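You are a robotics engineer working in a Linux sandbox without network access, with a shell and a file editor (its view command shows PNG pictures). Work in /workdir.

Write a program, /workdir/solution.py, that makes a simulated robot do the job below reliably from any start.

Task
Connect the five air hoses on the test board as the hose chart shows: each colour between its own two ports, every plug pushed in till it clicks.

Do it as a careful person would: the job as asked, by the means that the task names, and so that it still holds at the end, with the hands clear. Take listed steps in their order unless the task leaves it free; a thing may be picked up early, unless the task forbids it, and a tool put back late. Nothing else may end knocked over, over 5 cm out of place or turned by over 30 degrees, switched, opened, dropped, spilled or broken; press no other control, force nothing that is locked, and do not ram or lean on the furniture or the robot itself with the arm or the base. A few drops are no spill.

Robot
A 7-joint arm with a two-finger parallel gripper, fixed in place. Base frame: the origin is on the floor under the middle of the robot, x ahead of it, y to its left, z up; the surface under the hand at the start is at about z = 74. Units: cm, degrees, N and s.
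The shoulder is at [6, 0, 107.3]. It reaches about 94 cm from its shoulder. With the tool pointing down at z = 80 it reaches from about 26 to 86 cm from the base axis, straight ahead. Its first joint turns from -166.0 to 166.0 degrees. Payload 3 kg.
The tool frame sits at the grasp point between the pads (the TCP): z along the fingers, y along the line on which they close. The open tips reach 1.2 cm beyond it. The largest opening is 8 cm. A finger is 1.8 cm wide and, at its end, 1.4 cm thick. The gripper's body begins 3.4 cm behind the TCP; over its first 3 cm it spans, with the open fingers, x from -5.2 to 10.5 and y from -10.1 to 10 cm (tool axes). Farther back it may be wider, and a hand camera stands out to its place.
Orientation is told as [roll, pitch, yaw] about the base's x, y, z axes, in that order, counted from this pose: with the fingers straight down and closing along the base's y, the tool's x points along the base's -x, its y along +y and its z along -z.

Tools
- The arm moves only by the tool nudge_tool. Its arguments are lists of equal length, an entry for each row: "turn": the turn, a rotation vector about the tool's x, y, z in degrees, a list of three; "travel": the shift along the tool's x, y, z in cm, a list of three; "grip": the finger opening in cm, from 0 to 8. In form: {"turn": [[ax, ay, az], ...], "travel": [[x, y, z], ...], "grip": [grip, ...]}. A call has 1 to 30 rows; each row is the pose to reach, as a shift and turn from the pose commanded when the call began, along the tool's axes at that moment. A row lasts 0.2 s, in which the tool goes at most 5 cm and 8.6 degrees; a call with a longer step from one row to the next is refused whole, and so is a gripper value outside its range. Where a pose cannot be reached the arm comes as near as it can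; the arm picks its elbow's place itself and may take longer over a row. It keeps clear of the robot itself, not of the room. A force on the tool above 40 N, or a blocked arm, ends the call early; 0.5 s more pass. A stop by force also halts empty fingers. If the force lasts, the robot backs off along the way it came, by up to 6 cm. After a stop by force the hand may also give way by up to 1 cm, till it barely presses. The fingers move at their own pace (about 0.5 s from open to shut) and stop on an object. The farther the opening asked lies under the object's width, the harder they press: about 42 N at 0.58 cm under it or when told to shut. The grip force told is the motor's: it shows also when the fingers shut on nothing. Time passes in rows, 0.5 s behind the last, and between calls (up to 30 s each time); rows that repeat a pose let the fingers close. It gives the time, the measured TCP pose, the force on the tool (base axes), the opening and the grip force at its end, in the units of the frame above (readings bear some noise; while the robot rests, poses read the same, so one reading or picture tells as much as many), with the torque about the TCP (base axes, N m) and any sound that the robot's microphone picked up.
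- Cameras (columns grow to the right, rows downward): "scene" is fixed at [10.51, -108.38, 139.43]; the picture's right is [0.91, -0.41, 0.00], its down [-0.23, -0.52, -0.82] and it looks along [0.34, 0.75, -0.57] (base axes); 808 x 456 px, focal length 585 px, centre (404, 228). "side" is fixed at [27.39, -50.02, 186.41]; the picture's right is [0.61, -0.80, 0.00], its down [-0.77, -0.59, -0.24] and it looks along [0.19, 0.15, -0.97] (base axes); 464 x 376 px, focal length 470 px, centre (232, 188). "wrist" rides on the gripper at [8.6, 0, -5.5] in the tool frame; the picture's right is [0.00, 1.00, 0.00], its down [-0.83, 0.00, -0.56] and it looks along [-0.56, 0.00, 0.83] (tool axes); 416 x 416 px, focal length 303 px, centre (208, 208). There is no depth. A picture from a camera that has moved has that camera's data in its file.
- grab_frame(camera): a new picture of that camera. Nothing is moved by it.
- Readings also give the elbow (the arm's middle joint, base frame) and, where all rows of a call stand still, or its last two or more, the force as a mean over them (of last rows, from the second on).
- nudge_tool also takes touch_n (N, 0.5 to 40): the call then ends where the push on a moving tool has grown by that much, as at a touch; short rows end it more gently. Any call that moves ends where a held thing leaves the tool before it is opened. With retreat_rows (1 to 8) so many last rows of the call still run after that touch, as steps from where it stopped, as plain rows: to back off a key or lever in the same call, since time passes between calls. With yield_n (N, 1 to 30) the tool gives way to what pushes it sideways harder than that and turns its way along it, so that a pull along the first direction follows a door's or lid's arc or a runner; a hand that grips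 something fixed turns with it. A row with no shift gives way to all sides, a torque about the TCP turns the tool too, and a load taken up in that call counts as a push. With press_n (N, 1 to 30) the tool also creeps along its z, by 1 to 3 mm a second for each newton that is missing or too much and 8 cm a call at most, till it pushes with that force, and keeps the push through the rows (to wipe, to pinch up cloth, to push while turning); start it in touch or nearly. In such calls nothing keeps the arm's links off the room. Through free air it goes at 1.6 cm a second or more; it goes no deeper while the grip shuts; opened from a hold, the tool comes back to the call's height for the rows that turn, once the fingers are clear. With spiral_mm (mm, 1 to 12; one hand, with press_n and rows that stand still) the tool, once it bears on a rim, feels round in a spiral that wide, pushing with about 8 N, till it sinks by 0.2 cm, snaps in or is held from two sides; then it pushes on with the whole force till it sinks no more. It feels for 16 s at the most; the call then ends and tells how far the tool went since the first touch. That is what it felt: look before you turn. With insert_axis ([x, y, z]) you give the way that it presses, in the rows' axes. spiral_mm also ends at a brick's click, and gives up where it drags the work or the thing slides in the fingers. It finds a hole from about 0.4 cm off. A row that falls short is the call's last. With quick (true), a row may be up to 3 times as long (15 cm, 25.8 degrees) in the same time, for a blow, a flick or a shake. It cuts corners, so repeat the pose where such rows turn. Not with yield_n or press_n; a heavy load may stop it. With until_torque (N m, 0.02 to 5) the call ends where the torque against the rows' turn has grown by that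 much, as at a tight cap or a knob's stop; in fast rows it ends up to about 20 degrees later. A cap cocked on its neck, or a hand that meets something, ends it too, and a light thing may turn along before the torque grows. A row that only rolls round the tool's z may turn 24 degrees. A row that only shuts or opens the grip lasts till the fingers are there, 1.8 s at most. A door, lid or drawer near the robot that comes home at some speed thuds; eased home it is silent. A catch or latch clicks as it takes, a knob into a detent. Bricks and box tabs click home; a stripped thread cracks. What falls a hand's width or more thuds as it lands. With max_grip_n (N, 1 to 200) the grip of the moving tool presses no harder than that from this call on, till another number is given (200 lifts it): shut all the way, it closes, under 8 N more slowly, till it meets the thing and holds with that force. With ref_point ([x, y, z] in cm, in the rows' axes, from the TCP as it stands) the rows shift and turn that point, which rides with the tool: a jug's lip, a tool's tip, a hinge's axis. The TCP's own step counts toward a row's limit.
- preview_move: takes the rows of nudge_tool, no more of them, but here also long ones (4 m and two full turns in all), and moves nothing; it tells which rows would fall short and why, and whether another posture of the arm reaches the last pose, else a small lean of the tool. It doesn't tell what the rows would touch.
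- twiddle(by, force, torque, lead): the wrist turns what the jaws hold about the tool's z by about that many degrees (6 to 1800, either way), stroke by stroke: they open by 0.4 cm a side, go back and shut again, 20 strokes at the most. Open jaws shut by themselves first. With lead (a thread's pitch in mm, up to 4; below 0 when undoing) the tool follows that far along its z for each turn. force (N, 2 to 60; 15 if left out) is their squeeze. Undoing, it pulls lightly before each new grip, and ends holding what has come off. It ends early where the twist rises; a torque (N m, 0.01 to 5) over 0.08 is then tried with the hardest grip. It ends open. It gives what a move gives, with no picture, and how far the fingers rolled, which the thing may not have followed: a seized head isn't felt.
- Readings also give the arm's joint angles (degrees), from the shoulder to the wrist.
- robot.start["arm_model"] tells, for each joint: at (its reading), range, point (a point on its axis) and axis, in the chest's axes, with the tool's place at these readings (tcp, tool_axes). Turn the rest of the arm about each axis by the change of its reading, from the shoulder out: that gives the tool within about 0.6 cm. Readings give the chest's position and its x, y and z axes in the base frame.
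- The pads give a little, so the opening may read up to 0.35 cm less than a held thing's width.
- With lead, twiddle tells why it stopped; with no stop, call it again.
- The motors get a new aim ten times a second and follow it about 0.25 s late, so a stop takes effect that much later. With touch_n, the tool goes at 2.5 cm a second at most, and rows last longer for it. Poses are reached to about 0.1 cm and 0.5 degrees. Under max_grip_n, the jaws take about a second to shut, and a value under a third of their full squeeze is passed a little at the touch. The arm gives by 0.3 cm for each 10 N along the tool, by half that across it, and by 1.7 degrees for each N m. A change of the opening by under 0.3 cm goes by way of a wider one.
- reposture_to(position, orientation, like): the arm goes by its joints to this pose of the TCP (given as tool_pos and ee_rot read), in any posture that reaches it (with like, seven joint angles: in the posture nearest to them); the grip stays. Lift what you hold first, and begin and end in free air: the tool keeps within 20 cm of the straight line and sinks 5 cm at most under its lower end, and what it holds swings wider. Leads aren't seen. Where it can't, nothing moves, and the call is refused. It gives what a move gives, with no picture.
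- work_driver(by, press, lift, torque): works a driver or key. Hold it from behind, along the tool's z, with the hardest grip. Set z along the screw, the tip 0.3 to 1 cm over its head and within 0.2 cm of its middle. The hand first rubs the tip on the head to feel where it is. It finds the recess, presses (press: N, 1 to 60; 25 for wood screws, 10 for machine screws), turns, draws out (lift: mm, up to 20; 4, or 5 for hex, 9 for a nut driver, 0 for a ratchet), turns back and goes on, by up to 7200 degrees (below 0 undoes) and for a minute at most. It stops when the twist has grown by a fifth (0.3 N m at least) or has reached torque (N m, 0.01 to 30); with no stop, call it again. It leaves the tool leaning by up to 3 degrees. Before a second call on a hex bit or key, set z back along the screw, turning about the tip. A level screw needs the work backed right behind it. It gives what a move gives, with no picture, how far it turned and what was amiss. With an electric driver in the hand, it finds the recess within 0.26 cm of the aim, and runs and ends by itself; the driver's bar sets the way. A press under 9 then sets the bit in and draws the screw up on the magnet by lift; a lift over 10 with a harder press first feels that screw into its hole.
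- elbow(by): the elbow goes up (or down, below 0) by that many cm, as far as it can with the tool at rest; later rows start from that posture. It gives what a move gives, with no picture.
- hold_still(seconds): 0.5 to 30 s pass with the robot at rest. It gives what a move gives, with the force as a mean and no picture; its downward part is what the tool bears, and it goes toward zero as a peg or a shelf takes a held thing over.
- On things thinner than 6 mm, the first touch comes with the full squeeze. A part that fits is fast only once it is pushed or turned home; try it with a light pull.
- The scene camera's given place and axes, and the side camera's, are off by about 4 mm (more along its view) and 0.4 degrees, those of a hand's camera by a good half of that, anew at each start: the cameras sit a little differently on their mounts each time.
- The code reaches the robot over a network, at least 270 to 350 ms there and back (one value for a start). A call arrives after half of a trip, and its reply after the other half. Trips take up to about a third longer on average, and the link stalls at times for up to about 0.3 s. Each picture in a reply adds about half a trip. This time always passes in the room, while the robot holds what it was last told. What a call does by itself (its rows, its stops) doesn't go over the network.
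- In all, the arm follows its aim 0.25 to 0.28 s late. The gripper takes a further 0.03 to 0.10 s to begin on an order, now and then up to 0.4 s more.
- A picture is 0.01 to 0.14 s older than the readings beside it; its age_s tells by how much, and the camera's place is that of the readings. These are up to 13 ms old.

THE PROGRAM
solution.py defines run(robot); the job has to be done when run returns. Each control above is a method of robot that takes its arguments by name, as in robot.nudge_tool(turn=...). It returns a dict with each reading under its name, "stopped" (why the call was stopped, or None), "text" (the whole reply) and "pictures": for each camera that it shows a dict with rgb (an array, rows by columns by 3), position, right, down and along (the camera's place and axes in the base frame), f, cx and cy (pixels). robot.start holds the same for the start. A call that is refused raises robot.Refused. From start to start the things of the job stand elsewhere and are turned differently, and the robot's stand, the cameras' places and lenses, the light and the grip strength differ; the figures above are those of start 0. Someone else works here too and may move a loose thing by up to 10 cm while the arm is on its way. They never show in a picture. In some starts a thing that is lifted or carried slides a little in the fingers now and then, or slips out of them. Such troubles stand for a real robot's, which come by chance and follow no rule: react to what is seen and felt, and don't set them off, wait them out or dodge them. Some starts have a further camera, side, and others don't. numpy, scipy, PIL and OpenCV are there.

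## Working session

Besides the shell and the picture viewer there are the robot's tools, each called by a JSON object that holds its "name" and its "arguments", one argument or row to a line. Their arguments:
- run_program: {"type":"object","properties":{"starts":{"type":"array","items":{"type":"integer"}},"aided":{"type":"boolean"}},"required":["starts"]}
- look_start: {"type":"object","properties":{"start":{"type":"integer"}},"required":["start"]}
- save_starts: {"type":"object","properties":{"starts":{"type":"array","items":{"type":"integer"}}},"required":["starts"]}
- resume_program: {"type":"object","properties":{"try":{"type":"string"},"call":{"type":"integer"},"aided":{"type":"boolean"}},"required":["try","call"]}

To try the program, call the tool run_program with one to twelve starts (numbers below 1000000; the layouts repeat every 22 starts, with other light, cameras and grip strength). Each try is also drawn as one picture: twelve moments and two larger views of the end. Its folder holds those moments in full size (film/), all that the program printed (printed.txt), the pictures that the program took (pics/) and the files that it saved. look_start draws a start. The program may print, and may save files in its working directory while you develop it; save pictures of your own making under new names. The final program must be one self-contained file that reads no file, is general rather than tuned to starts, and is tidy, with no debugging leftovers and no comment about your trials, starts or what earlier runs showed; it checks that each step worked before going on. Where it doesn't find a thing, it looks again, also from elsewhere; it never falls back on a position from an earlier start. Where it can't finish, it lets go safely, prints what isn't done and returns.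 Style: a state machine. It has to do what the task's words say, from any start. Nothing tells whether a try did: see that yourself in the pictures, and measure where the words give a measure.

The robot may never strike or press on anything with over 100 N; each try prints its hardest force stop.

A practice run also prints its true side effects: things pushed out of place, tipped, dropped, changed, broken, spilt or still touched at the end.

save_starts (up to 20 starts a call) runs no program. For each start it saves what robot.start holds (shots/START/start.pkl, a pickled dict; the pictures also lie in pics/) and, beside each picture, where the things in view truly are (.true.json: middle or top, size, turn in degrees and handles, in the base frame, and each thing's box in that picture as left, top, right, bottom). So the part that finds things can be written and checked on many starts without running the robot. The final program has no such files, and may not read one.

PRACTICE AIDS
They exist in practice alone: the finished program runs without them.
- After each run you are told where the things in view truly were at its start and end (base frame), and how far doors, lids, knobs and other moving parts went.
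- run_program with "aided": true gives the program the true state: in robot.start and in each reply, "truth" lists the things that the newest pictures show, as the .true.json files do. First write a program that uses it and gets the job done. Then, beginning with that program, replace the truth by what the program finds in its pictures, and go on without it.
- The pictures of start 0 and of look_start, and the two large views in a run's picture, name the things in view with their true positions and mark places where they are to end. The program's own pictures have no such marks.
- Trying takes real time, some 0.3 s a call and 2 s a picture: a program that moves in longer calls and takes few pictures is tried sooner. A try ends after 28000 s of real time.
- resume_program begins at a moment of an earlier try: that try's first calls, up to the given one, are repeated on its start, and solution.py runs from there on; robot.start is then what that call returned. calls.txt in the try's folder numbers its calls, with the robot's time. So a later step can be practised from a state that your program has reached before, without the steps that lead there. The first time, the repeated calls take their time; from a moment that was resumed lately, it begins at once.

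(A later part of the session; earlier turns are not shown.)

```bash
cd /workdir/dev; wc -l p*.py; cat p6_plan.py
```

```text
   283 p1_geometry.py
   146 p2_arm.py
   121 p3_board.py
   322 p4_plugs.py
   241 p5_room.py
   526 p6_plan.py
   568 p7_job.py
    15 pic.py
  2222 total
# ----------------------------------------------------------------- planning

TRAVEL_HEIGHT = 36.0
CARRY_HEIGHT = 43.0  # a hose hangs clear of the board from here
HOVER = TIP + 0.5  # a held plug's middle over its port, before the push
TRAIL_LENGTH = 26.5  # from a port to where the loose end of its hose comes to rest
MAST = np.array([-16.0, 16.0])  # in the base frame: the pole on the robot's stand
WIDE, NARROW = 3.2, 2.3  # openings around a plug
ENOUGH_ROOM, AMPLE_ROOM = 4.0, 14.0  # degrees that each joint keeps from its ends
GRIPS_TO_PUSH = [grip_pose(46, 0.75), grip_pose(42), grip_pose(38, 0.75), grip_pose(46),
                 grip_pose(50), grip_pose(55)]
GRIPS_TO_SHIFT = [grip_pose(45), grip_pose(60), grip_pose(75, 0.9), grip_pose(90, 0.75, 0.0),
                  grip_pose(105, 0.9, 0.0), grip_pose(90, 0.75, 0.0, 180)]
GRIPS_ON_HOSE = [grip_pose(90, 1.1, 0.0, skew + turn)
                 for skew in (0, -28, 28, -52, 52) for turn in (0, 180)]


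def sweep(keys, grip):
    """The tool's way while a held plug goes through keys of x, y, z, yaw, pitch and roll."""
    keys = np.array(keys, float)
    path = [plug_pose(keys[0, :3], *keys[0, 3:]) @ grip]
    for start, end in zip(keys, keys[1:]):
        change = end - start
        count = int(max(np.linalg.norm(change[:3]) / 1.5, np.linalg.norm(change[3:]) / 4)) + 1
        for key in start + np.outer(np.arange(1, count + 1) / count, change):
            path.append(plug_pose(key[:3], *key[3:]) @ grip)
    return path


@dataclass
class Grasp:
    """A way to hold a plug."""
    plug: Plug
    roll: float
    grip: Pose
    opening: float
    sink: float = 0.0  # how far the hand may press a raised plug down before the fingers shut
    pinches: bool = False  # whether the fingers would catch another hose too
    cost: float = 0.0

    @property
    def key(self):
        return [*self.plug.place, self.plug.yaw, self.plug.pitch, self.roll]

    @property
    def frame(self):
        return plug_pose(self.plug.place, *self.key[3:])

    @property
    def pose(self):
        return (self.frame @ self.grip).shifted(-self.sink * UP)

    @property
    def hover(self):
        """Where the hand takes its last look: straight back from the plug, or straight up."""
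        back = self.frame.axes[:, 2] if self.plug.pitch < 45 else -self.pose.axes[:, 2]
        return self.pose.shifted(5.5 * back)


@dataclass
class Approach:
    """The way down to a grasp, as legs that each end in a look, and the posture at its top."""
    grasp: Grasp
    legs: list
    joints: np.ndarray
    cost: float


class ArmPlanner:
    """Finds postures in which the arm can follow the hand, and ways between postures."""

    def __init__(self, arm, room):
        self.arm, self.room, self.kinematics = arm, room, arm.kinematics

    @property
    def shoulder(self):
        return self.arm.board.inverse().apply(self.kinematics.shoulder)

    def arm_room(self, joints):
        """For rows of postures, the arm's clearance, scaled like a joint's room."""
        bulges = self.kinematics.bulges(joints)
        from_base = np.linalg.norm((bulges[:, 4:] - self.kinematics.shoulder)[..., :2], axis=-1)
        from_mast = np.minimum(bulges[:, :2, 0].mean(1) - MAST[0] - 7,
                               np.linalg.norm(bulges[:, 2:, :2] - MAST, axis=-1).min(1) - 12)
        from_room = self.room.arm_clearance(self.arm.board.inverse().apply(bulges))
        return ENOUGH_ROOM + 3 * np.minimum.reduce([from_room, from_base.min(1) - 17, from_mast])

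    def postures(self, pose):
        """Rows of postures that reach a pose with room to spare."""
        joints = self.kinematics.postures(self.arm.board @ pose)
        if not len(joints) or np.linalg.norm((pose.place - self.shoulder)[:2]) < 24:
            return joints[:0]
        return joints[np.minimum(self.kinematics.margin(joints), self.arm_room(joints)) > ENOUGH_ROOM]

    def follow_up(self, path, joints):
        """For rows of starting postures: the least room along a path, and where each ends."""
        history, room = self.kinematics.track(joints, [self.arm.board @ pose for pose in path])
        clear = self.arm_room(history.reshape(-1, 7)).reshape(len(path), -1).min(0)
        return np.minimum(room, clear), history[-1]

    def effort(self, joints):
        """How awkward rows of postures are, and how far from the present one."""
        return (0.04 * abs(joints[:, 2]) + 0.03 * abs(joints[:, 4])
                + 0.012 * abs(joints - self.arm.joints).sum(1))

    def postures_for(self, path):
        """Postures at a path's start from which the arm can follow it, best first."""
        joints = self.postures(path[-1])
        if not len(joints):
            return []
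        room, starts = self.follow_up(path[::-1], joints)
        order = np.argsort(self.effort(starts) - np.minimum(room, 22))
        return [starts[k] for k in order if room[k] > ENOUGH_ROOM]

    def room_from_here(self, path):
        return self.follow_up(line(self.arm.aim, path[0]) + path, self.arm.joints[None])[0][0]

    def tool_poses(self, joints):
        places, axes, _, _ = self.kinematics.chain(joints)
        to_board = self.arm.board.inverse()
        return [to_board @ Pose(*pose) for pose in zip(places, axes)]

    def swing_is_free(self, joints, lowest):
        """Whether the hand stays over everything, fingers downward, through rows of postures."""
        path = self.tool_poses(joints)
        places, heights = np.array([pose.place for pose in path]), self.room.travel_heights
        rooms = np.array([self.arm_room(joints) - ENOUGH_ROOM + 2,
                          np.linalg.norm((places - self.shoulder)[:, :2], axis=1) - 24])
        return (places[:, 2].min() > lowest and max(pose.axes[2, 2] for pose in path) < 0.1
                and (rooms.min(1) >= np.minimum(rooms[:, 0], 0)).all()
                and self.room.clearance(path, 8.0, heights)
                >= min(self.room.clearance(path[:1], 8.0, heights), 0))

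    def short_swings(self, start, end):
        """Postures that cut a swing into parts in which the tool goes fairly straight."""
        places = self.kinematics.chain(np.linspace(start, end, 15))[0]
        bow = np.linalg.norm(places - np.linspace(places[0], places[-1], 15), axis=1).max()
        if bow < 18 and places[:, 2].min() > min(places[0, 2], places[-1, 2]) - 4:
            return [end]
        middle = (start + end) / 2
        return self.short_swings(start, middle) + self.short_swings(middle, end)

    def routes(self, goal, lowest):
        """Free ways from the present posture to another, as lists of postures."""
        start = self.arm.joints
        detours = np.random.default_rng(0).normal(size=(250, 7)) * [20, 20, 20, 25, 20, 25, 5]
        detours = np.vstack([np.zeros(7), detours[np.argsort(np.linalg.norm(detours, axis=1))]])
        for detour in detours:
            via = (start + goal) / 2 + detour
            joints = np.vstack([np.linspace(start, via, 14), np.linspace(via, goal, 14)])
            if self.kinematics.margin(via) > 2 and self.swing_is_free(joints, lowest):
                yield (self.short_swings(start, via) + self.short_swings(via, goal)
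                       if detour.any() else self.short_swings(start, goal))


class Planner(ArmPlanner):
    """Works out ways for the hand that touch nothing and that the arm can follow."""

    def __init__(self, arm, room):
        super().__init__(arm, room)
        self.loose = []  # the loose plugs as last seen

    def grasps(self, plug, grips):
        """The ways to grasp a plug in which the hand touches nothing else, best first."""
        plugs, hoses = self.room.clutter(plug, self.loose)
        heights = np.maximum(self.room.heights, plugs)
        raised = 0.0 if plug.lead else min(plug.place[2] - resting_height(plug), 0.8)
        found = []
        for roll in (0,) if plug.lying_hose else (0, -12, 12, -25, 25, -45, 45):
            for rank, grip in enumerate(grips):
                skewed = abs(grip.axes[1, 1]) < 0.8
                options = []
                for opening, sink in product((WIDE + 1.5, WIDE + 0.7) if skewed else (WIDE, NARROW),
                                             (raised, 0.0) if raised > 0.25 else (0.0,)):
                    grasp = Grasp(plug, roll, grip, opening, sink)
                    if (self.room.clearance([grasp.pose], opening, heights) < 0.08 or
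                            self.room.clearance(line(grasp.pose, grasp.hover), opening, heights) < 0):
                        continue
                    tips = np.vstack([grasp.pose.apply(finger_points(gap))
                                      for gap in (1.5, 2.5, opening + 0.3)])
                    grasp.pinches = (tips[:, 2] < self.room.at(hoses, tips)).any()
                    grasp.cost = (10 * rank / len(grips) + abs(roll) / 4 + 3 * len(options)
                                  + 20 * grasp.pinches + (6 + plug.lead / 3) * (plug.lead > 0))
                    options.append(grasp)
                found += sorted(options, key=lambda grasp: grasp.cost)[:1]
        return sorted(found, key=lambda grasp: grasp.cost)

    def tops_over(self, pose):
        """Poses in the free space over a low one, from which to come down to it."""
        away = (pose.place - self.shoulder)[:2]
        handy = self.shoulder[:2] + unit(away) * np.clip(np.linalg.norm(away), 50, 62)
        upright = pose.righted(0.6).axes
        for place, axes in ((pose.place, pose.axes), (handy, upright), (handy, pose.axes)):
            for height in (26.0, TRAVEL_HEIGHT, TRAVEL_HEIGHT + 6):
                top = Pose(at_height(place, max(height, pose.place[2])), axes)
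                if self.room.clearance([top], 8.0, self.room.travel_heights) > 1.5:
                    yield top
                    break

    def ways_down(self, grasp):
        """Ways from free space to a view of a plug from the side, and on to the hover over it."""
        hover, count = grasp.hover, 0
        outward = hover.axes[:, 1] * np.sign(hover.axes[:, 1] @ at_height(hover.place, 0))
        for side, back, rise in ((6, 5, 3), (-6, 5, 3), (6, 3, 9), (-6, 3, 9), (5, 0, 9),
                                 (-5, 0, 9), (3, 3, 5), (-3, 3, 5), (0, 0, 6)):
            aside = hover.shifted(side * outward + rise * UP - back * heading(grasp.plug.yaw))
            last = line(aside, hover)
            if count < 8 and self.room.clearance(last, 8.0) > 1.0:
                for top in self.tops_over(aside):
                    first = line(top, aside)
                    if self.room.clearance(first[::2], 8.0) > 1.0:
                        count += 1
                        yield first, last

    def ways_up(self, grasp):
        """Ways to lift a free hose by a grasped plug until it hangs."""
        place, (yaw, pitch, roll) = grasp.plug.place, grasp.key[3:]
        inward = unit(at_height([8.0, 0.0] - place[:2], 0))
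        back, upright = -heading(yaw), 95 - np.degrees(np.arccos(grasp.grip.axes[0, 2]))
        for drift, steepness in ((back, 1.0), (inward, 1.0), (back, 0.4), (0 * back, 0.6),
                                 (inward, 0.2)):
            keys = [grasp.key, [*(place + UP * 4), yaw, pitch, roll]]
            for far, height, dip in ((3, 13, 15), (10, 27, 40), (15, CARRY_HEIGHT, 55)):
                keys.append([*at_height(place + far * drift, max(height, place[2] + 4)), yaw,
                             max(min(dip * steepness, upright), pitch), roll])
            path = sweep(keys, grasp.grip)
            if self.room.clearance(path[3:], 1.3) > 0.5:
                yield path

    def leans_at(self, step, grip, leans=()):
        """The leans with which the hand has room to push a plug home and to let go of it."""
        top = PORTS[step.port]
        heights = np.where(self.room.around(top, PORT_RADIUS + 0.2), 0, self.room.heights)
        for lean in leans or dict.fromkeys(step.leans + tuple(range(-100, 101, 25))):
            path = sweep([[*(top + UP * rise), lean, 90, 0] for rise in (HOVER, SEATED_HEIGHT)], grip)
            shaken = [path[-1].shifted(0.3 * heading(angle)) for angle in range(0, 360, 90)]
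            if self.room.clearance(path + shaken, NARROW + 0.3, heights) > 0:
                yield lean

    def grip_at_port(self, step, aimed, seat, lean):
        """The grip by which to set a plug on its port, as upright as hand and arm have room for."""
        for share in (1.0, 0.6, 0.3, 0.0):
            grip = replace(seat, tail=seat.tip + share * (seat.tail - seat.tip)).grip(aimed)
            seated = plug_pose(PORTS[step.port] + UP * SEATED_HEIGHT, lean, 90) @ grip
            if list(self.leans_at(step, grip, [lean])) and self.room_from_here([seated]) > 1:
                break
        return grip

    def way_round(self, step, grasp, end, high=False):
        """The way from a grasp to a key for a hose that is plugged in, round that port; or None.

        A high way leads nearly over the port, so that the hose cannot wrap round another one.
        """
        anchor, start, end = PORTS[step.partner], np.array(grasp.key), np.array(end)
        end[3] = start[3] + wrap(end[3] - start[3])
        offsets = start[:2] - anchor[:2], end[:2] - anchor[:2]
        (first, last), (far, near) = map(bearing, offsets), map(np.linalg.norm, offsets)
        scale = 1 - grasp.plug.lead / HOSE_LENGTH
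        lifted = start + [*(6 * UP - heading(first) * np.clip(far - 22 * scale, 0, 4)), 0, 3, 0]
        before = end + [*(5 * UP - heading(last) * np.clip(near - 22, 0, 4)), 0, 0, 0]
        arcs = [((0.25, 18 * scale, max(summit - 4, lifted[2] - 2)), (0.55, swing * scale, summit),
                 (0.8, (swing * scale + near) / 2, summit - 1))
                for swing, summit in ((10, 19), (7, 20), (14, 17), (18, 15))]
        if high:
            arcs = [[(share, radius * scale, 10 + rise * scale)
                     for share, radius, rise in ((0.1, 14, 10), (0.5, 4, 17), (0.9, 14, 10))]]
        for arc in arcs:
            keys = [start, lifted]
            for share, radius, height in arc:
                key = start + share * (end - start)
                key[:3] = at_height(anchor + min(radius, max(far, near))
                                    * heading(first + share * (last - first)), height)
                key[4] = start[4] + share ** 0.6 * (end[4] - start[4])
                keys.append(key)
            path = sweep(keys + [before, end], grasp.grip)
            if self.room.clearance(path[4:-3], 1.3) > 0.3:
                return path
        return None

    def ways_across(self, step, grasp):
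        """Ways to bring the loose end of a hose, whose other end is plugged in, over its port."""
        top = PORTS[step.port]
        for lean in self.leans_at(step, grasp.grip):
            before = [*(top + 2.5 * heading(lean) + UP * (HOVER + 1.5)), lean, 90, 0]
            path = self.way_round(step, grasp, before)
            if path:
                over = [*(top + UP * (HOVER + 1.0)), lean, 90, 0]
                yield path + sweep([before, over, [*(top + UP * HOVER), lean, 90, 0]], grasp.grip)

    def approach(self, grasps, ways_on):
        """The best approach to one of some grasps, of those after which the arm can go on."""
        best = None
        for grasp in grasps:
            if best and best.cost < grasp.cost - AMPLE_ROOM + 8:
                break
            joints = self.postures(grasp.pose)
            merit = np.full(len(joints), -np.inf)
            for rank, way in zip(range(6 if len(joints) else 0), ways_on(grasp)):
                room = np.minimum(self.follow_up(way, joints)[0], AMPLE_ROOM)
                merit = np.maximum(merit, np.where(room > ENOUGH_ROOM, room - rank, -np.inf))
                if merit.max() >= AMPLE_ROOM - rank - 1:
                    break
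            joints, merit = joints[np.isfinite(merit)], merit[np.isfinite(merit)]
            for rank, legs in enumerate(self.ways_down(grasp) if len(joints) else ()):
                way = line(grasp.pose, grasp.hover) + legs[1][::-1] + legs[0][::-1]
                room, tops = self.follow_up(way, joints)
                room_down, ends = self.follow_up(way[::-1], tops)
                room = np.minimum.reduce([room, room_down, 24 - abs(ends - joints).max(1)])
                costs = grasp.cost + rank / 2 + self.effort(tops) / 2 - np.minimum(merit, room)
                k = np.where(room > ENOUGH_ROOM, costs, np.inf).argmin()
                if room[k] > ENOUGH_ROOM and (best is None or costs[k] < best.cost):
                    best = Approach(grasp, legs, tops[k], costs[k])
                if room[k] >= merit.max() - 2:
                    break
        return best

    def grasps_for(self, step, plug):
        """The grasps of a plug with which it can be pushed into a step's port."""
        grips = [grip for grip in GRIPS_TO_PUSH
                 if next(self.leans_at(step, grip), None) in step.leans]
        return self.grasps(plug, grips or GRIPS_TO_PUSH[:3])

    def tethered(self, step):
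        return step.partner in self.room.standing

    def ways_on(self, step, grasp):
        return self.ways_across(step, grasp) if self.tethered(step) else self.ways_up(grasp)

    def fetch(self, step, plug):
        """The best approach to a plug that is to go into a step's port, or None."""
        return self.approach(self.grasps_for(step, plug)[:8],
                             lambda grasp: self.ways_on(step, grasp))

    def risk(self, step, rest):
        """How likely the second plug of a step's hose is out of reach if it lands about a rest."""
        second = next(other for other in STEPS if other.port == step.partner)
        top, standing = PORTS[step.port], self.room.standing
        self.room.set_standing(standing + [step.port])
        away = rest.place - top
        landings = [replace(rest, place=top + spin(2, swing) @ away, yaw=rest.yaw + turn)
                    for swing, turn in ((0, 0), (-7, -7), (7, 7), (0, -15), (0, 15))]
        plans = [self.fetch(second, landing) for landing in landings]
        self.room.set_standing(standing)
        return np.average([0.4 * plan.grasp.pinches if plan else 1.0 for plan in plans],
                          weights=(2, 1, 1, 1, 1))

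    def crowd(self, rest):
        """How much lies around a place where a plug is to come to rest."""
        plugs, hoses = self.room.clutter(rest, self.loose)
        heights = np.maximum(plugs, 0.25 * (hoses > 0))
        crowd = sum(heights[self.room.around(rest.place, radius)].max() for radius in (2, 3.5, 5))
        for other in self.loose:
            if other.colour != rest.colour and other.colour in self.room.hanging:
                one, two = (plug.place - np.outer(range(0, 12, 2), heading(plug.yaw))
                            for plug in (rest, other))
                crowd += 4 * ramp(np.linalg.norm(one[:, None] - two, axis=-1).min(), 8, 1)
        return crowd

    def lays(self, step, grip, trail):
        """Ways down to a port on which the hanging end of the hose lands toward a bearing."""
        top = PORTS[step.port]
        for lean in self.leans_at(step, grip):
            roll = wrap(trail + 180 - lean)
            for far, pitch in ((22, 60), (18, 60), (18, 72), (14, 72)):
                touch = top + (far + 8) * heading(trail)
                if abs(roll) > 95 or self.room.tall[self.room.around(touch, 3)].any():
                    continue
                keys = [[*at_height(top + away * heading(trail), height), trail + 180, dip, roll]
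                        for away, height, dip in (
                            (far, CARRY_HEIGHT, pitch), (far, 28, pitch), (9, 17, 80),
                            (0, top[2] + HOVER + 3, 90), (0, top[2] + HOVER, 90))]
                path = sweep(keys, grip)
                if self.room.clearance(path[:-3], 1.3) > 0.3:
                    place = top + TRAIL_LENGTH * heading(trail - 0.27 * roll)
                    yield path, Plug(step.colour, at_height(place, 0.9), trail + 0.25 * roll, 12)

    def way_to_lay(self, step, grip):
        """The way down to a port after which the hose's loose end can best be picked up.

        Returns the way and the loose plug as it should come to rest, or None.
        """
        options = []
        for rank, trail in enumerate(step.trails or (-100, -65, 50, 25)):
            for path, rest in self.lays(step, grip, trail):
                if self.postures_for(path):
                    options.append((rank + 3 * self.crowd(rest), path, rest))
                    break
        best, least = None, np.inf
        for cost, path, rest in sorted(options, key=lambda option: option[0]):
            if cost < least:
                cost += 18 * self.risk(step, rest)
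            if cost < least:
                best, least = (path, rest), cost
        return best

    def rests(self, step):
        """Places on the table from which a plug can be fetched for a step, best first."""
        if self.tethered(step):
            anchor = PORTS[step.partner]
            yaws = ((50, 35, 65, 20, 80, 0, -20) if anchor[1] > 3
                    else (-95, -80, -110, -65, -50, -30, -10))
            options = [(anchor + 25.5 * heading(yaw), yaw) for yaw in yaws]
        else:
            options = [((x, 40), yaw)
                       for x, yaw in ((12, 100), (15, 95), (9, 105), (18, 90), (21, 85))]
        rests = [Plug(step.colour, at_height(place, LYING_HEIGHT), yaw, 0)
                 for place, yaw in options]
        costs = {}
        for rank, rest in enumerate(rests):
            if self.fetch(step, rest):  # a plug seldom comes to lie just as it was meant to
                risk = sum(not self.fetch(step, replace(rest, yaw=rest.yaw + turn))
                           for turn in (-20, 20))
                costs[rank] = rank + 3 * self.crowd(rest) + 6 * risk
        return [rests[rank] for rank in sorted(costs, key=costs.get)] or rests

    def heights_around(self, step, place):
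        """The heights of all things, with the loose plugs but the one at a place."""
        plugs, _ = self.room.clutter(Plug(step.colour, place, 0, 0), self.loose)
        return np.maximum(self.room.heights, plugs)

    def ways_aside(self, step, grasp, rests):
        """Ways to bring the loose end of a hose that is plugged in to one of the rests."""
        heights, lead = self.heights_around(step, grasp.plug.place), grasp.plug.lead
        now = bearing(grasp.plug.place - PORTS[step.partner])
        far = [rest for rest in rests[:2] if abs(wrap(now - rest.yaw)) > 50]
        for rest, high in [(rest, True) for rest in far] + [(rest, False) for rest in rests]:
            place = rest.place + (0.5 + 0.35 * lead) * UP - 0.85 * lead * heading(rest.yaw)
            path = self.way_round(step, grasp, [*place, rest.yaw, 5 + min(lead, 10), 0], high)
            if path and self.room.clearance(path[-1:], WIDE, heights) > 0:
                yield path

    def ways_to_lie(self, step, grasp, rests):
        """Ways to put a hanging hose down, so that one of its plugs comes to one of the rests."""
        heights, lead = self.heights_around(step, grasp.plug.place), grasp.plug.lead
        ends = (0, lead), (180, HOSE_LENGTH + 2 * FERRULE - lead)
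        for rest, (turn, near) in product(rests, ends):
            if near <= 22:
                keys = [[*at_height(rest.place + along * heading(rest.yaw), height),
                         rest.yaw + turn, 0, 0]
                        for along, height in ((-24, CARRY_HEIGHT), (-24, 26 - near / 3),
                                              (1 - 0.6 * near, 7), (-near, 1.2))]
                path = sweep(keys, grasp.grip)
                if self.room.clearance(path, WIDE, heights) > 0.3:
                    yield path

    def way_to_table(self):
        """The shortest way on which the hand, turned as it is, gets down to the bare table."""
        here = self.arm.aim
        spots = sorted(product((14, 18, 22), range(-32, 37, 8)),
                       key=lambda spot: np.linalg.norm(here.place[:2] - spot))
        for spot in spots:
            over = Pose(at_height(spot, here.place[2] + 3), here.axes)
            low = over.shifted(UP * (0.5 - self.room.clearance([over], WIDE)))
            path = line(here, over, low)
            if (low.place[2] < 4 and self.room.clearance(path[2:], WIDE) > 0
                    and self.room_from_here(path) > 1):
                return path
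        return None

    def ways_off(self, step, grasp, rests):
        """Ways on from a grasp that only serves to move the hose to a better place."""
        if self.tethered(step):
            return self.ways_aside(step, grasp, rests)
        ways = self.ways_to_lie(step, grasp, rests)
        return self.ways_up(grasp) if any(map(self.postures_for, ways)) else ()

    def grasps_to_shift(self, plug):
        if plug.lead and not plug.lying_hose:
            return self.grasps(plug, [grip_pose(np.clip(steep - plug.pitch, 40, 140), 0.2, 0.0, turn)
                                      for steep in (100, 75, 125) for turn in (0, 180)])
        return self.grasps(plug, GRIPS_ON_HOSE if plug.lead else GRIPS_TO_SHIFT)

    def way_up(self, height):
        """From where the hand is up to a height, as straight as the arm can follow."""
        here = self.arm.aim
        lifted = here.shifted(UP * np.clip(height - here.place[2], 0, 8))
        ways = [line(here, lifted, Pose(at_height(top.place, max(height, here.place[2])), top.axes))
                for top in self.tops_over(lifted)] or [line(here, lifted)]
        return max(ways, key=lambda way: min(self.room_from_here(way), ENOUGH_ROOM))

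    def ways_out(self, pose):
        """Ways from between the ports back along the fingers, then up into free space."""
        for back, rise, share in ((11, 3, 0), (8, 5, 0), (6, 3, 0), (8, 3, 0.3), (6, 2, 0.5),
                                  (4, 1, 0), (4, 2, 0.5), (2.5, 2, 0.5), (0, 3, 0)):
            clear = pose.righted(share).shifted(-back * pose.axes[:, 2] + rise * UP)
            for top in self.tops_over(clear):
                path = line(pose, clear, top)
                if self.room.clearance(path[3:], NARROW + 0.3) > 0.3:
                    yield path

    def way_out(self):
        """The way into free space that the arm can best follow as it stands."""
        here, options = self.arm.aim, []
        if here.place[2] > 24 and self.room.clearance([here], 8.0, self.room.travel_heights) > 1:
            return [here, here]
        for path in self.ways_out(here):
            room = self.room_from_here(path)
            if room > ENOUGH_ROOM:
                return path
            options.append((room, -len(options), path))
        return max(options)[2] if options else line(here, here.shifted(UP * 25))

    def ways_to_unhook(self):
        """Short ways on which a hose that pulls at the hand goes slack and may slide off it."""
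        here, pull = self.arm.aim, unit(self.arm.force)
        slack = here.shifted(3 * pull)
        back = bearing(np.cross(here.axes[:, 1], UP))
        back += 180 * (heading(back) @ here.axes[:, 2] > 0)
        first = bearing(pull + 0.4 * heading(back))
        for yaw in (first, back, back + 90, back - 90, back + 180):
            paths = (line(here, slack, slack.righted(share).shifted(far * heading(yaw)))
                     for far, share in ((7, 0.5), (5, 1.0), (3, 1.0)))
            yield from islice((path for path in paths if self.room.clearance(path, 8.0) > 0
                               and self.room_from_here(path) > 1), 1)

    def way_to_press(self, step):
        """The way down to a plug that stands loosely in its port, or None."""
        standing, middle = self.room.standing, PORTS[step.port] + UP * LOOSE_HEIGHT
        self.room.set_standing([port for port in standing if port != step.port])
        ways = (path[::-1] for grip in GRIPS_TO_PUSH for lean in self.leans_at(step, grip)
                for path in islice(self.ways_out(plug_pose(middle, lean, 90) @ grip), 4))
        way = next(filter(self.postures_for, ways), None)
        self.room.set_standing(standing)
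        return way
```

```bash
cd /workdir/dev; cat p7_job.py
```

```text
# -------------------------------------------------------- the state machine

ALL_SPOTS = ((6, -30), (24, -28), (20, 4), (27, 34), (9, 36))
FAR_SPOTS = ((-6, 40), (-6, 12), (-6, -18), (-4, -44), (16, -46), (36, -36), (34, 42))
BOARD_EYES = ((0, -34, 40), (20, -18, 42), (20, 22, 42), (2, 38, 40))
SETTLING = 18.0  # seconds till a hanging hose has stopped swinging
TUG = 7.0  # N: a hose that pulls this hard is caught on something


def log(*words, **more):
    pass


class Job:
    """Each state is a method that acts, checks the result and returns the next state."""

    MAX_SETBACKS = 10  # for one port
    MAX_SHIFTS = 5

    def __init__(self, robot):
        self.arm = Arm(robot)
        self.room = Room()
        self.planner = Planner(self.arm, self.room)
        self.white = None  # the plate's colour, once the board is found
        self.step = None
        self.setbacks = Counter()  # by step
        self.shifts = Counter()  # by step
        self.misses = []  # where grasps have failed
        self.bystanders = {}  # by port, the plugs that lay about before a hose was plugged in there
        self.pops = 0  # of those heard, how many have been looked into
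        self.unlatched = []  # the steps whose plugs stand loosely in their ports
        self.in_the_way = None  # the step of a hose that has to be moved off another's plug
        self.approach = None
        self.rests = []  # not empty while a hose is only being moved to a better place
        self.onward = []  # the way on from the grasp
        self.held = None  # the grasp, while the fingers hold something
        self.lifted = False  # whether the held hose hangs free
        self.seat = Seat()

    def run(self):
        state = self.find_board
        while state is not None:
            log("==", state.__name__, self.arm.reply["time"], self.step and self.step.port)
            try:
                state = state()
            except Setback as setback:
                print("%s: %s" % (self.step.port if self.step else "board", setback))
                log("SETBACK", setback, scene=True)
                self.setbacks[self.step] += 1
                state = self.put_aside if self.holding and state != self.put_aside else self.withdraw

    # ---- moving and looking

    @property
    def seated(self):
        return self.room.standing

    @property
    def holding(self):
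        return self.held is not None and (0.08 if self.held.plug.lead else 0.25) < self.arm.width < 2

    @property
    def hooked(self):
        """Whether a hose pulls the raised hand down."""
        force = self.arm.force
        return self.arm.aim.place[2] > 12 and force[2] < -1.0 and np.linalg.norm(force) > 2.0

    def go(self, path, speed, **options):
        """Moves along a path; what the fingers hold has to stay in them."""
        self.arm.go(path, speed, **options)
        if self.held and not self.holding:
            raise Setback("the hose left the fingers")

    def set_down(self, path):
        """Follows a way down to the table, feeling at its end, and notes where the plug lies."""
        self.go(path[:-2], 2.2, rest=1, touch_n=TUG)
        self.arm.follow(path[-2:], 0.5, rest=1, touch_n=4)
        frame, lead = self.arm.aim @ self.held.grip.inverse(), self.held.plug.lead
        ends = [(lead, 0), (lead - HOSE_LENGTH - 2 * FERRULE, 180)]
        for along, turn in ends[:1 if self.planner.tethered(self.step) else 2]:
            place = at_height(frame.apply([along, 0, 0]), LYING_HEIGHT)
            yaw = wrap(bearing(frame.axes[:, 0]) + turn)
            self.planner.loose.append(Plug(self.step.colour, place, yaw, 0, match=0.8))

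    def swing_to(self, postures):
        """Takes the arm through free space to the first of some postures that it can get to."""
        arm, planner = self.arm, self.planner
        for goal in postures[:6]:
            for skipped in (0, 2, 6):  # a route that the arm refuses is not asked for again
                ends = planner.tool_poses(np.array([arm.joints, goal]))
                lowest = min(end.place[2] for end in ends) - 4
                route = next(islice(planner.routes(goal, lowest), skipped, None), None)
                if route is None:
                    break
                log("  swing", arm.joints.round(), np.round(route), arm.reply["time"])
                if all(map(arm.reposture, route)):
                    return True
        return False

    def travel(self, path, postures=None):
        """Brings the hand through free space to a path's start, ready to follow the path."""
        arm, planner, way = self.arm, self.planner, line(self.arm.aim, path[0])
        if (postures is None and planner.room_from_here(path) > 2 * ENOUGH_ROOM
                and self.room.clearance(way[::2], 8.0, self.room.travel_heights) > 0):
            if arm.follow(way, 3.0 if self.held else 4.2):
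                return True
            if arm.reply["stopped"]:
                raise Setback("the arm stopped short: %s" % arm.reply["stopped"])
        return self.swing_to(postures or planner.postures_for(path))

    def look_at(self, target, eye, turn=-105):
        """A picture of a target, with the hand turned so that the arm can hold it."""
        outward = bearing(np.subtract(target, self.planner.shoulder))
        for more in (0, -30, 30, -60, 60, -100, 100):
            pose = looking_pose(eye, target, outward + turn + more)
            if (self.room.clearance([pose], 8.0, self.room.travel_heights) > 0
                    and self.planner.postures_for([pose]) and self.travel([pose])):
                self.arm.rows([pose], 8.0)
                return [self.arm.look()]
        return []

    def look_down(self, spots, target=None):
        """Pictures from over spots, as far as the arm reaches, of those spots or of one target."""
        shoulder, views = self.planner.shoulder, []
        for spot in spots:
            away = spot - shoulder[:2]
            eye = shoulder[:2] + unit(away) * np.clip(np.linalg.norm(away), 36, 64)
            views += self.look_at((*spot, 0) if target is None else target, (*eye, 47))
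        return views

    def sight(self, view=None):
        return Sighting(view or self.arm.look(), self.white, self.arm.width)

    def survey(self, spots):
        """Looks at some spots, beginning with the nearer end of their row."""
        first, last = (np.linalg.norm(self.arm.aim.place[:2] - spots[k]) for k in (0, -1))
        self.take_in(self.look_down(spots if first < last else spots[::-1]))

    def take_in(self, views):
        """Brings the maps and the list of loose plugs up to date."""
        sightings = [Sighting(view, self.white, 8.0) for view in views]
        if not sightings:
            raise Setback("found no place to look from")
        self.room.take_in(sightings)
        for sighting in sightings:
            self.room.blank_out(sighting)
        self.room.note_hoses(sightings)
        found = [settled(plug) for colour in HOSE_COLOURS
                 for plug in find_plugs(sightings, colour, lambda place: place[2] < 9)]
        found = [next((old for old in self.planner.loose if old.exact and old.is_at(plug)), plug)
                 for plug in found]
        log("  loose", ["%s %s %d %d %.2f" % (p.colour[0], p.place.round(1), p.yaw, p.pitch, p.match) for p in found])
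        self.planner.loose = found + [
            plug for plug in self.planner.loose if not stencil_weights(plug, sightings)
            and all(np.linalg.norm(plug.place - other.place) > 1.5 for other in found)]

    def locate(self, rough, sightings):
        """A plug or a piece of hose as close sightings show it; only the last counts if it moved."""
        self.room.note_hoses(sightings[-1:])
        if rough.lead:
            found = [self.room.hose_near(rough) if rough.lying_hose else rough]
        else:
            found = [nearest_plug(rough, sightings, 0.85) if len(sightings) > 1 else None,
                     nearest_plug(rough, sightings[-1:], 0.75)]
        if not any(found):
            raise Setback("the %s is no longer there" % rough)
        plug = replace(found[0], exact=True) if found[0] else found[1]
        self.planner.loose = [plug if other is rough else other for other in self.planner.loose]
        return plug

    def measure_grip(self):
        """Looks where the plug sits between the fingers."""
        if not 0.9 < self.arm.width < 1.7:
            raise Setback("the fingers do not hold the plug's body")
        view = replace(self.arm.look(), camera=self.held.grip @ CAMERA_IN_TOOL @ self.arm.mount)
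        along, tail = plug_in_fingers(view, colour_maps(view, self.white)[self.step.colour])
        log("  held", along and round(along, 2), tail and round(tail, 2), self.arm.width, truth=("held", self.arm.pose @ self.held.grip.inverse(), self.step.colour))
        if along is None or along < -0.5:
            raise Setback("the plug sits badly in the fingers")
        self.seat.along = along
        if self.arm.width < 1.3 and self.seat.tip == 0:  # it has rolled onto its flats, and outward
            self.seat.tip = -0.12
        if tail is not None:
            self.seat.tail = (self.seat.tail + np.clip(0.8 * tail, -0.9, 0.5)) / 2

    # ---- choosing

    def todo(self):
        """The steps that are still to be done, without those of hoses that have been given up."""
        given_up = {step.colour for step in STEPS if self.setbacks[step] >= self.MAX_SETBACKS}
        return [step for step in STEPS
                if step.port not in self.seated and step.colour not in given_up]

    def hangs_from_partner(self, plug):
        """Whether a loose plug can be the other end of the hose that stands in the partner port."""
        anchor = PORTS[self.step.partner]
        return not any(map(plug.is_at, self.bystanders.get(self.step.partner, ()))) and all(
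            np.linalg.norm(piece.place - anchor) < HOSE_LENGTH + 3 - piece.lead
            for piece in [plug] + self.room.trace(plug) if piece.lead < 12)

    def candidates(self):
        """The loose plugs that would do for the present step."""
        step = self.step
        plugs = [plug for plug in self.planner.loose
                 if plug.colour == step.colour and plug.match > 0.75]
        if self.planner.tethered(step):
            def strain(plug):
                away = (plug.place - PORTS[step.partner])[:2]
                return (abs(np.linalg.norm(away) - TRAIL_LENGTH) / 8 + 5 * (1 - plug.match)
                        + abs(wrap(plug.yaw - bearing(away))) / 45 + len(self.room.trace(plug)) / 6)

            return sorted(filter(self.hangs_from_partner, plugs), key=strain)[:1]
        if len(plugs) > 2 and self.setbacks[step] < 2:
            # Of two like hoses, first take the one that lies where loose ends will land.
            sides = [plug.place[1] - 17 * plug.axis[1] for plug in plugs]
            return [plug for plug, side in zip(plugs, sides) if side > max(sides) - 15]
        return plugs

    def searches(self):
        """Rows of spots at which to look for the plug: where it should be, then everywhere."""
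        plugs = self.candidates()
        if plugs:
            ends = [max(plugs, key=lambda plug: side * plug.place[1]).place[:2] for side in (1, -1)]
            yield [ends[0] + [-5, 0], (ends[0] + ends[1]) / 2 + [5, 0], ends[1] + [-5, 0]][
                :2 if len(plugs) == 1 else 3]
        yield ALL_SPOTS
        yield FAR_SPOTS

    def misses_at(self, plug):
        return sum(np.linalg.norm(plug.place - miss) < 2 for miss in self.misses)

    def plan_to_fetch(self, plugs):
        """The best approach to one of some plugs that lets the hand push it into its port."""
        plans = [self.planner.fetch(self.step, plug) for plug in plugs if self.misses_at(plug) < 2]
        return min(filter(None, plans), default=None,
                   key=lambda plan: plan.cost + 8 * self.misses_at(plan.grasp.plug))

    def plan_to_shift(self, plugs, rests):
        """The best approach to a plug or its hose from which it can be laid in a better place."""
        planner = self.planner
        pieces = plugs + [piece for plug in plugs if not planner.tethered(self.step)
                          for piece in self.room.trace(plug)[:12 if len(plugs) > 1 else None]]
        grasps = [grasp for piece in pieces if self.misses_at(piece) < 3
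                  for grasp in planner.grasps_to_shift(piece)[:6]]
        for grasp in grasps:
            grasp.cost += 8 * self.misses_at(grasp.plug)
        grasps.sort(key=lambda grasp: grasp.cost)
        return planner.approach(grasps, lambda grasp: planner.ways_off(self.step, grasp, rests))

    def hose_across(self, grasp):
        """The step of another hose that a grasp would catch too and that can be moved, or None."""
        if grasp.pinches and self.planner.tethered(self.step) and self.step is self.todo()[0]:
            near = self.room.around(grasp.plug.place, 3.0)
            for step in self.todo():
                if (step.colour != self.step.colour and (self.room.hoses[step.colour] & near).any()
                        and self.shifts[step] < self.MAX_SHIFTS):
                    return step
        return None

    def choose_grasp(self, plug):
        """A grasp of a plug under the hand, and a way on, that the arm can follow as it stands."""
        planner, options = self.planner, []
        grasps = planner.grasps_to_shift(plug) if self.rests else planner.grasps_for(self.step, plug)
        for grasp in grasps[:10]:
            if self.arm.aim.distance_to(grasp.hover)[1] > 40 or any(
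                    cost < grasp.cost - 9 for cost, _, _ in options):
                continue
            ways = (planner.ways_off(self.step, grasp, self.rests) if self.rests
                    else planner.ways_on(self.step, grasp))
            for rank, way in zip(range(8), ways):
                room = planner.room_from_here(line(grasp.hover, grasp.pose) + way)
                if room > ENOUGH_ROOM / 2:
                    options.append((grasp.cost + rank - min(room, 10), grasp, way))
                if room > 10:
                    break
        if not options:
            raise Setback("cannot get at the %s" % plug)
        return min(options, key=lambda option: option[0])[1:]

    # ---- states

    def find_board(self):
        """Finds the board roughly in the fixed camera, then exactly with the hand's."""
        arm = self.arm
        arm.set_board(Pose(np.zeros(3), np.eye(3)))
        arm.set_board(sight_board(arm.look("scene"))[0])
        self.room.tall = self.room.within(26, 64, -68, 68)
        self.room.set_standing([])
        arm.follow(self.planner.way_out())
        views = (self.look_at((0, 0, 5), (-2, -2, 37), -165)
                 + self.look_at((0, 8, 5), (-1, 10, 24), -115)
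                 + self.look_at((0, -6, 5), (6, -12, 24), -70))
        close, views = len(views), views + self.look_down(ALL_SPOTS)
        board, mount, agreeing = calibrate(views) if views else (None, None, 0)
        log("  calibration", len(views), agreeing, board.place.round(2), mount.place.round(2))
        if agreeing < 15:
            raise Setback("did not find the board's ports")
        arm.set_board(arm.board @ board)
        arm.mount = mount
        views = [replace(view, camera=board.inverse() @ view.camera @ mount) for view in views]
        self.white = plate_white(views)
        self.take_in(views[close:])
        return self.next_step

    def next_step(self):
        """Picks the next plug to be pushed in, or goes on to check the board."""
        if self.white is None:
            return self.find_board if self.setbacks[None] < 3 else self.finish
        if self.todo() and self.arm.pops == self.pops:
            self.step, self.in_the_way = self.in_the_way or self.todo()[0], None
            return self.find_plug
        self.step, self.pops = None, self.arm.pops
        return self.check_board if self.setbacks[None] < self.MAX_SETBACKS else self.finish

    def find_plug(self):
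        """Looks for the plug to be taken next and plans how to get at it."""
        due = self.step is self.todo()[0]  # otherwise its hose is only in the way
        for spots in self.searches():
            self.survey(spots)
            plugs = self.candidates()
            self.approach, self.rests = self.plan_to_fetch(plugs if due else []), []
            if plugs and self.shifts[self.step] < self.MAX_SHIFTS and (
                    not self.approach or self.approach.grasp.pinches):
                rests = self.planner.rests(self.step)
                shift = self.plan_to_shift(plugs, rests)
                if shift and not (self.approach and shift.grasp.pinches):
                    self.approach, self.rests = shift, rests
            log("  plan", [str(plug) for plug in plugs], self.approach and (str(self.approach.grasp.plug), round(self.approach.cost, 1), self.approach.grasp.cost), [str(rest) for rest in self.rests[:1]])
            if self.approach:
                return self.inspect
            if not due:
                self.shifts[self.step] = self.MAX_SHIFTS
                return self.next_step
        return self.find_hose

    def find_hose(self):
        """Plans to move a plug that the hand cannot get at by taking its hose in the air."""
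        step, planner = self.step, self.planner
        if planner.tethered(step) and self.shifts[step] < self.MAX_SHIFTS + 2:
            port = PORTS[step.partner]
            outward = bearing(port - planner.shoulder) + 25 * self.setbacks[step]
            views = self.look_down([(port + 15 * heading(outward + turn))[:2]
                                    for turn in (-135, -45, 45, 135)], port)
            if len(views) > 1:
                self.rests = planner.rests(step)
                pieces = follow_hose(step, [Sighting(view, self.white, 8.0) for view in views])
                log("  arch", [(p.lead, p.place.round(1).tolist(), round(p.yaw), round(p.pitch)) for p in pieces])
                self.approach = self.plan_to_shift(pieces, self.rests)
                if self.approach:
                    return self.inspect
        self.setbacks[step] += 1
        raise Setback("found no %s plug that the hand can get at" % step.colour)

    def inspect(self):
        """Comes down over the plug and measures it from close by, from two sides."""
        approach, plug, sightings = self.approach, self.approach.grasp.plug, []
        self.misses.append(plug.place)
        if not self.travel(approach.legs[0], [approach.joints]):
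            raise Setback("found no way for the arm")
        for leg in approach.legs:
            self.go(leg, 3.5, opening=5.0, rest=2)
            sightings.append(self.sight())
        for _ in range(3):
            plug = self.locate(plug, sightings)
            log("  close", plug.place.round(2), round(plug.yaw, 1), round(plug.pitch, 1), round(plug.match, 2), plug.lead, plug.exact, truth=("plug", plug_pose(plug.place, plug.yaw, plug.pitch), plug.colour))
            approach.grasp, self.onward = self.choose_grasp(plug)
            if plug.exact or self.arm.aim.distance_to(approach.grasp.hover)[0] < 1.0:
                break
            self.go([approach.grasp.hover], 2.0, rest=3)
            sightings = [self.sight()]
        log("  grasp", approach.grasp.cost, approach.grasp.sink, approach.grasp.roll, np.degrees(np.arccos(approach.grasp.grip.axes[0, 2])).round(), approach.grasp.grip.place, approach.grasp.grip.axes[:, 1].round(1), approach.grasp.opening)
        self.in_the_way = self.hose_across(approach.grasp)
        if self.in_the_way:
            log("  in the way", self.in_the_way.colour)
            self.misses.pop()
            return self.withdraw
        return self.take

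    def take(self):
        """Closes the fingers on the plug, or on the hose."""
        arm, grasp = self.arm, self.approach.grasp
        near = grasp.pose.shifted((grasp.hover.place - grasp.pose.place) * 0.4)
        goal = grasp.pose.shifted(-0.12 * UP * grasp.plug.lying_hose)
        self.go(line(arm.aim, grasp.hover, near), 2.0, opening=grasp.opening, rest=2)
        for _ in range(2):
            free = arm.follow([goal], 0.45, rest=1, touch_n=6)
            if not free or arm.pose.distance_to(goal)[0] < 0.25:
                break
        log("  down", round(arm.pose.distance_to(goal)[0], 2), arm.force.round(1))
        if arm.pose.distance_to(goal)[0] > 0.3:
            raise Setback("the fingers met something on their way to the %s" % grasp.plug)
        if arm.force[2] > 1.2:  # the fingertips must not scrape the table
            arm.rows([arm.pose.shifted(0.08 * UP)] * 2)
        arm.set_opening(0.0)
        self.held = replace(grasp, sink=0.0, grip=grasp.frame.inverse()
                            @ grasp.pose.shifted(UP * grasp.sink / 2))
        self.seat = Seat(0.0, 0.0, -0.25) if grasp.plug.pitch > 8 else Seat(0.0, 0.1, 0.05)
        log("  width", arm.width, arm.reply["grip_force"])
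        self.lifted = False
        if not self.holding:
            self.held = None
            raise Setback("the fingers missed the %s" % grasp.plug)
        if not self.rests:
            self.measure_grip()
        return self.carry

    def carry(self):
        """Lifts the plug and brings it over its port, or on toward a better place."""
        step, planner = self.step, self.planner
        if self.rests and planner.tethered(step):
            self.set_down(self.onward)
        else:
            self.go(self.onward[:-1], 2.5, rest=2, touch_n=TUG)
        self.lifted = not planner.tethered(step)
        self.misses.pop()
        planner.loose = [plug for plug in planner.loose if plug is not self.held.plug]
        if self.rests:
            self.shifts[step] += 1
            return self.withdraw if planner.tethered(step) else self.put_aside
        if not planner.tethered(step):
            lay = planner.way_to_lay(step, self.seat.grip(self.held.grip))
            if lay is None or not self.travel(lay[0]):
                raise Setback("found no way to the port")
            path, rest = lay
            log("  lay", rest, rest.yaw)
            self.arm.wait(SETTLING)
            self.go(path[:-1], 2.2, rest=2)
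            self.bystanders[step.port] = planner.loose
            planner.loose = planner.loose + [replace(rest, match=1.0)]
        return self.push

    def put_aside(self):
        """Lays the held hose down: where it can be fetched if it hangs free, else where it lay."""
        step, planner, here = self.step, self.planner, self.arm.aim
        if not self.lifted:
            gone = np.argmin([here.distance_to(pose)[0] for pose in self.onward[:-1]])
            if gone > 1:
                self.set_down(self.onward[gone::-1])
            return self.withdraw
        ways = planner.ways_to_lie(step, self.held, self.rests or planner.rests(step))
        self.go(planner.way_up(CARRY_HEIGHT), 2.5, touch_n=TUG)
        path = next(filter(planner.postures_for, ways), None)
        if not (path and self.travel(path)):
            path = planner.way_to_table()
        if path is None:
            raise Setback("found no place to put the hose down")
        self.arm.wait(SETTLING)
        self.set_down(path)
        return self.withdraw

    def push(self):
        """Pushes the plug in till it clicks; each miss tells something about its seat."""
        arm, seat, top = self.arm, self.seat, PORTS[self.step.port]
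        lean = bearing((arm.aim @ self.held.grip.inverse()).axes[:, 2])
        tips, tilts, tilt = cycle((0.45, -0.9, 0.45)), cycle((-0.5, 0.5, 0.0)), 0.0
        for _ in range(7):
            self.measure_grip()
            grip = self.planner.grip_at_port(
                self.step, self.held.grip, replace(seat, tail=seat.tail + tilt), lean)
            self.go([plug_pose(top + UP * HOVER, lean, 90) @ grip], 1.0, rest=2)
            down = (-UP @ arm.aim.axes).tolist()
            arm.rows([arm.aim] * 3, press_n=16, spiral_mm=4, insert_axis=down)
            at = (arm.pose @ grip.inverse()).place - top
            aside, across = at @ heading(lean), at @ heading(lean + 90)
            log("  pushed", at.round(2), "aside %.2f tip %.2f tail %.2f" % (aside, seat.tip, seat.tail + tilt), arm.heard("snap"), arm.force.round(1), arm.reply["time"])
            if arm.heard("snap"):
                return self.let_go
            if at[2] > TIP - 0.25:  # the tip stayed on the rim
                seat.tip += next(tips)
            elif at[2] < SEATED_HEIGHT + 0.08 or np.hypot(aside, 2.6 * across) > 0.62:  # it slid off
                seat.tip += 0.45 * np.sign(aside)
            else:  # it found the hole, but the plug is tilted
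                arm.rows([arm.aim] * 8, press_n=21, insert_axis=down)
                log("  again", ((arm.pose @ grip.inverse()).place - top).round(2), arm.heard("snap"), arm.force.round(1), arm.reply["time"])
                if arm.heard("snap"):
                    return self.let_go
                seat.tip -= aside
                tilt = next(tilts) if abs(aside) < 0.2 else 0.0
            self.go([arm.aim.shifted(UP * (HOVER + 1.2 - at[2]))], 1.0, rest=2)
            if abs(seat.tip) > 1.5:
                break
        raise Setback("the plug did not go in")

    def let_go(self):
        """Opens the fingers, draws back and looks whether the plug stands in its port."""
        arm, step = self.arm, self.step
        arm.set_opening(NARROW + 0.3)
        self.held = None
        self.room.set_standing({*self.seated, step.port})
        path = self.planner.way_out()
        arm.follow(path[:5], 2.0, rest=1)
        arm.set_opening(5.0)
        plug = standing_plug(step, [self.sight()])
        log("  stands", (plug.place - PORTS[step.port]).round(2), round(plug.match, 2), truth=("plug", plug_pose(plug.place, 0, 90), plug.colour))
        if not arm.follow(path[4:] or path, 3.0, rest=2, touch_n=TUG) or self.hooked:
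            self.withdraw()
        log("  out", scene=True)
        return self.next_step if plug.match > 0.6 else self.check_board

    def withdraw(self):
        """Lets go and brings the hand up into free space, without any hose on it."""
        arm, planner = self.arm, self.planner
        if self.held is None or arm.width > 0.08:  # fingers that lost a hose must not catch it
            arm.set_opening(np.clip(arm.opening, WIDE, 5.0))
        self.held = None
        for attempt in range(8):
            ways = list(planner.ways_to_unhook()) if self.hooked else []
            if ways:
                log("  unhook", attempt, len(ways), arm.force.round(1), scene=True)
                arm.follow(ways[attempt % len(ways)], 1.5, touch_n=TUG)
            clear = arm.follow(planner.way_out(), 2.5, touch_n=TUG)
            if clear or attempt and self.room.clearance([arm.aim], 8.0) > 0:
                arm.set_opening(8.0)
            if (clear or attempt > 2) and not self.hooked:
                break
        log("  out", scene=True)
        return self.next_step

    def check_board(self):
        """Looks whether every plug that was pushed in still stands in its port, all the way in."""
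        sightings = [self.sight(view) for eye in BOARD_EYES
                     for view in self.look_at((0, 0.2 * eye[1], 6), eye, -60)]
        if not sightings:
            raise Setback("found no place to look from")
        self.unlatched = []
        for step in [step for step in STEPS if step.port in self.seated]:
            match = max(standing_plug(step, [sighting]).match for sighting in sightings)
            height = standing_plug(step, sightings).place[2] - PORTS[step.port][2]
            log("  check", step.port, round(height, 2), round(match, 2))
            if match < 0.45 or abs(height - SEATED_HEIGHT) > BODY_HALF:
                print("%s: the plug is not in its port" % step.port)
                self.setbacks[step] += 1
                self.room.set_standing([port for port in self.seated if port != step.port])
            elif height > (SEATED_HEIGHT + LOOSE_HEIGHT) / 2:
                print("%s: the plug is not latched" % step.port)
                self.unlatched.append(step)
        for step in self.unlatched:
            if self.setbacks[step] < self.MAX_SETBACKS:
                self.step = step
                self.setbacks[step] += 2
                return self.press_home
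        return self.next_step if self.todo() else self.finish

    def press_home(self):
        """Takes hold of a plug that stands loosely in its port and pushes it in again."""
        arm, path = self.arm, self.planner.way_to_press(self.step)
        if path is None or not self.travel(path):
            raise Setback("found no way to the port")
        self.go(path[:-4], 2.5, opening=5.0, rest=1, touch_n=TUG)
        self.go(path[-4:], 1.0, opening=NARROW + 0.3, rest=1, touch_n=TUG)
        arm.set_opening(0.0)
        if not 0.9 < arm.width < 1.7:
            raise Setback("the fingers do not hold the plug's body")
        arm.rows([arm.aim] * 10, press_n=18, insert_axis=(-UP @ arm.aim.axes).tolist())
        log("  pressed", arm.heard("snap"), arm.width, arm.pose.place - path[-1].place)
        return self.let_go

    def finish(self):
        """Tells how far the job got."""
        missing = [step.port for step in STEPS
                   if step.port not in self.seated or step in self.unlatched]
        print("Not done: no latched plug in " + ", ".join(missing) if missing
              else "All five hoses are connected.")
        return None


def run(robot):
    Job(robot).run()
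```

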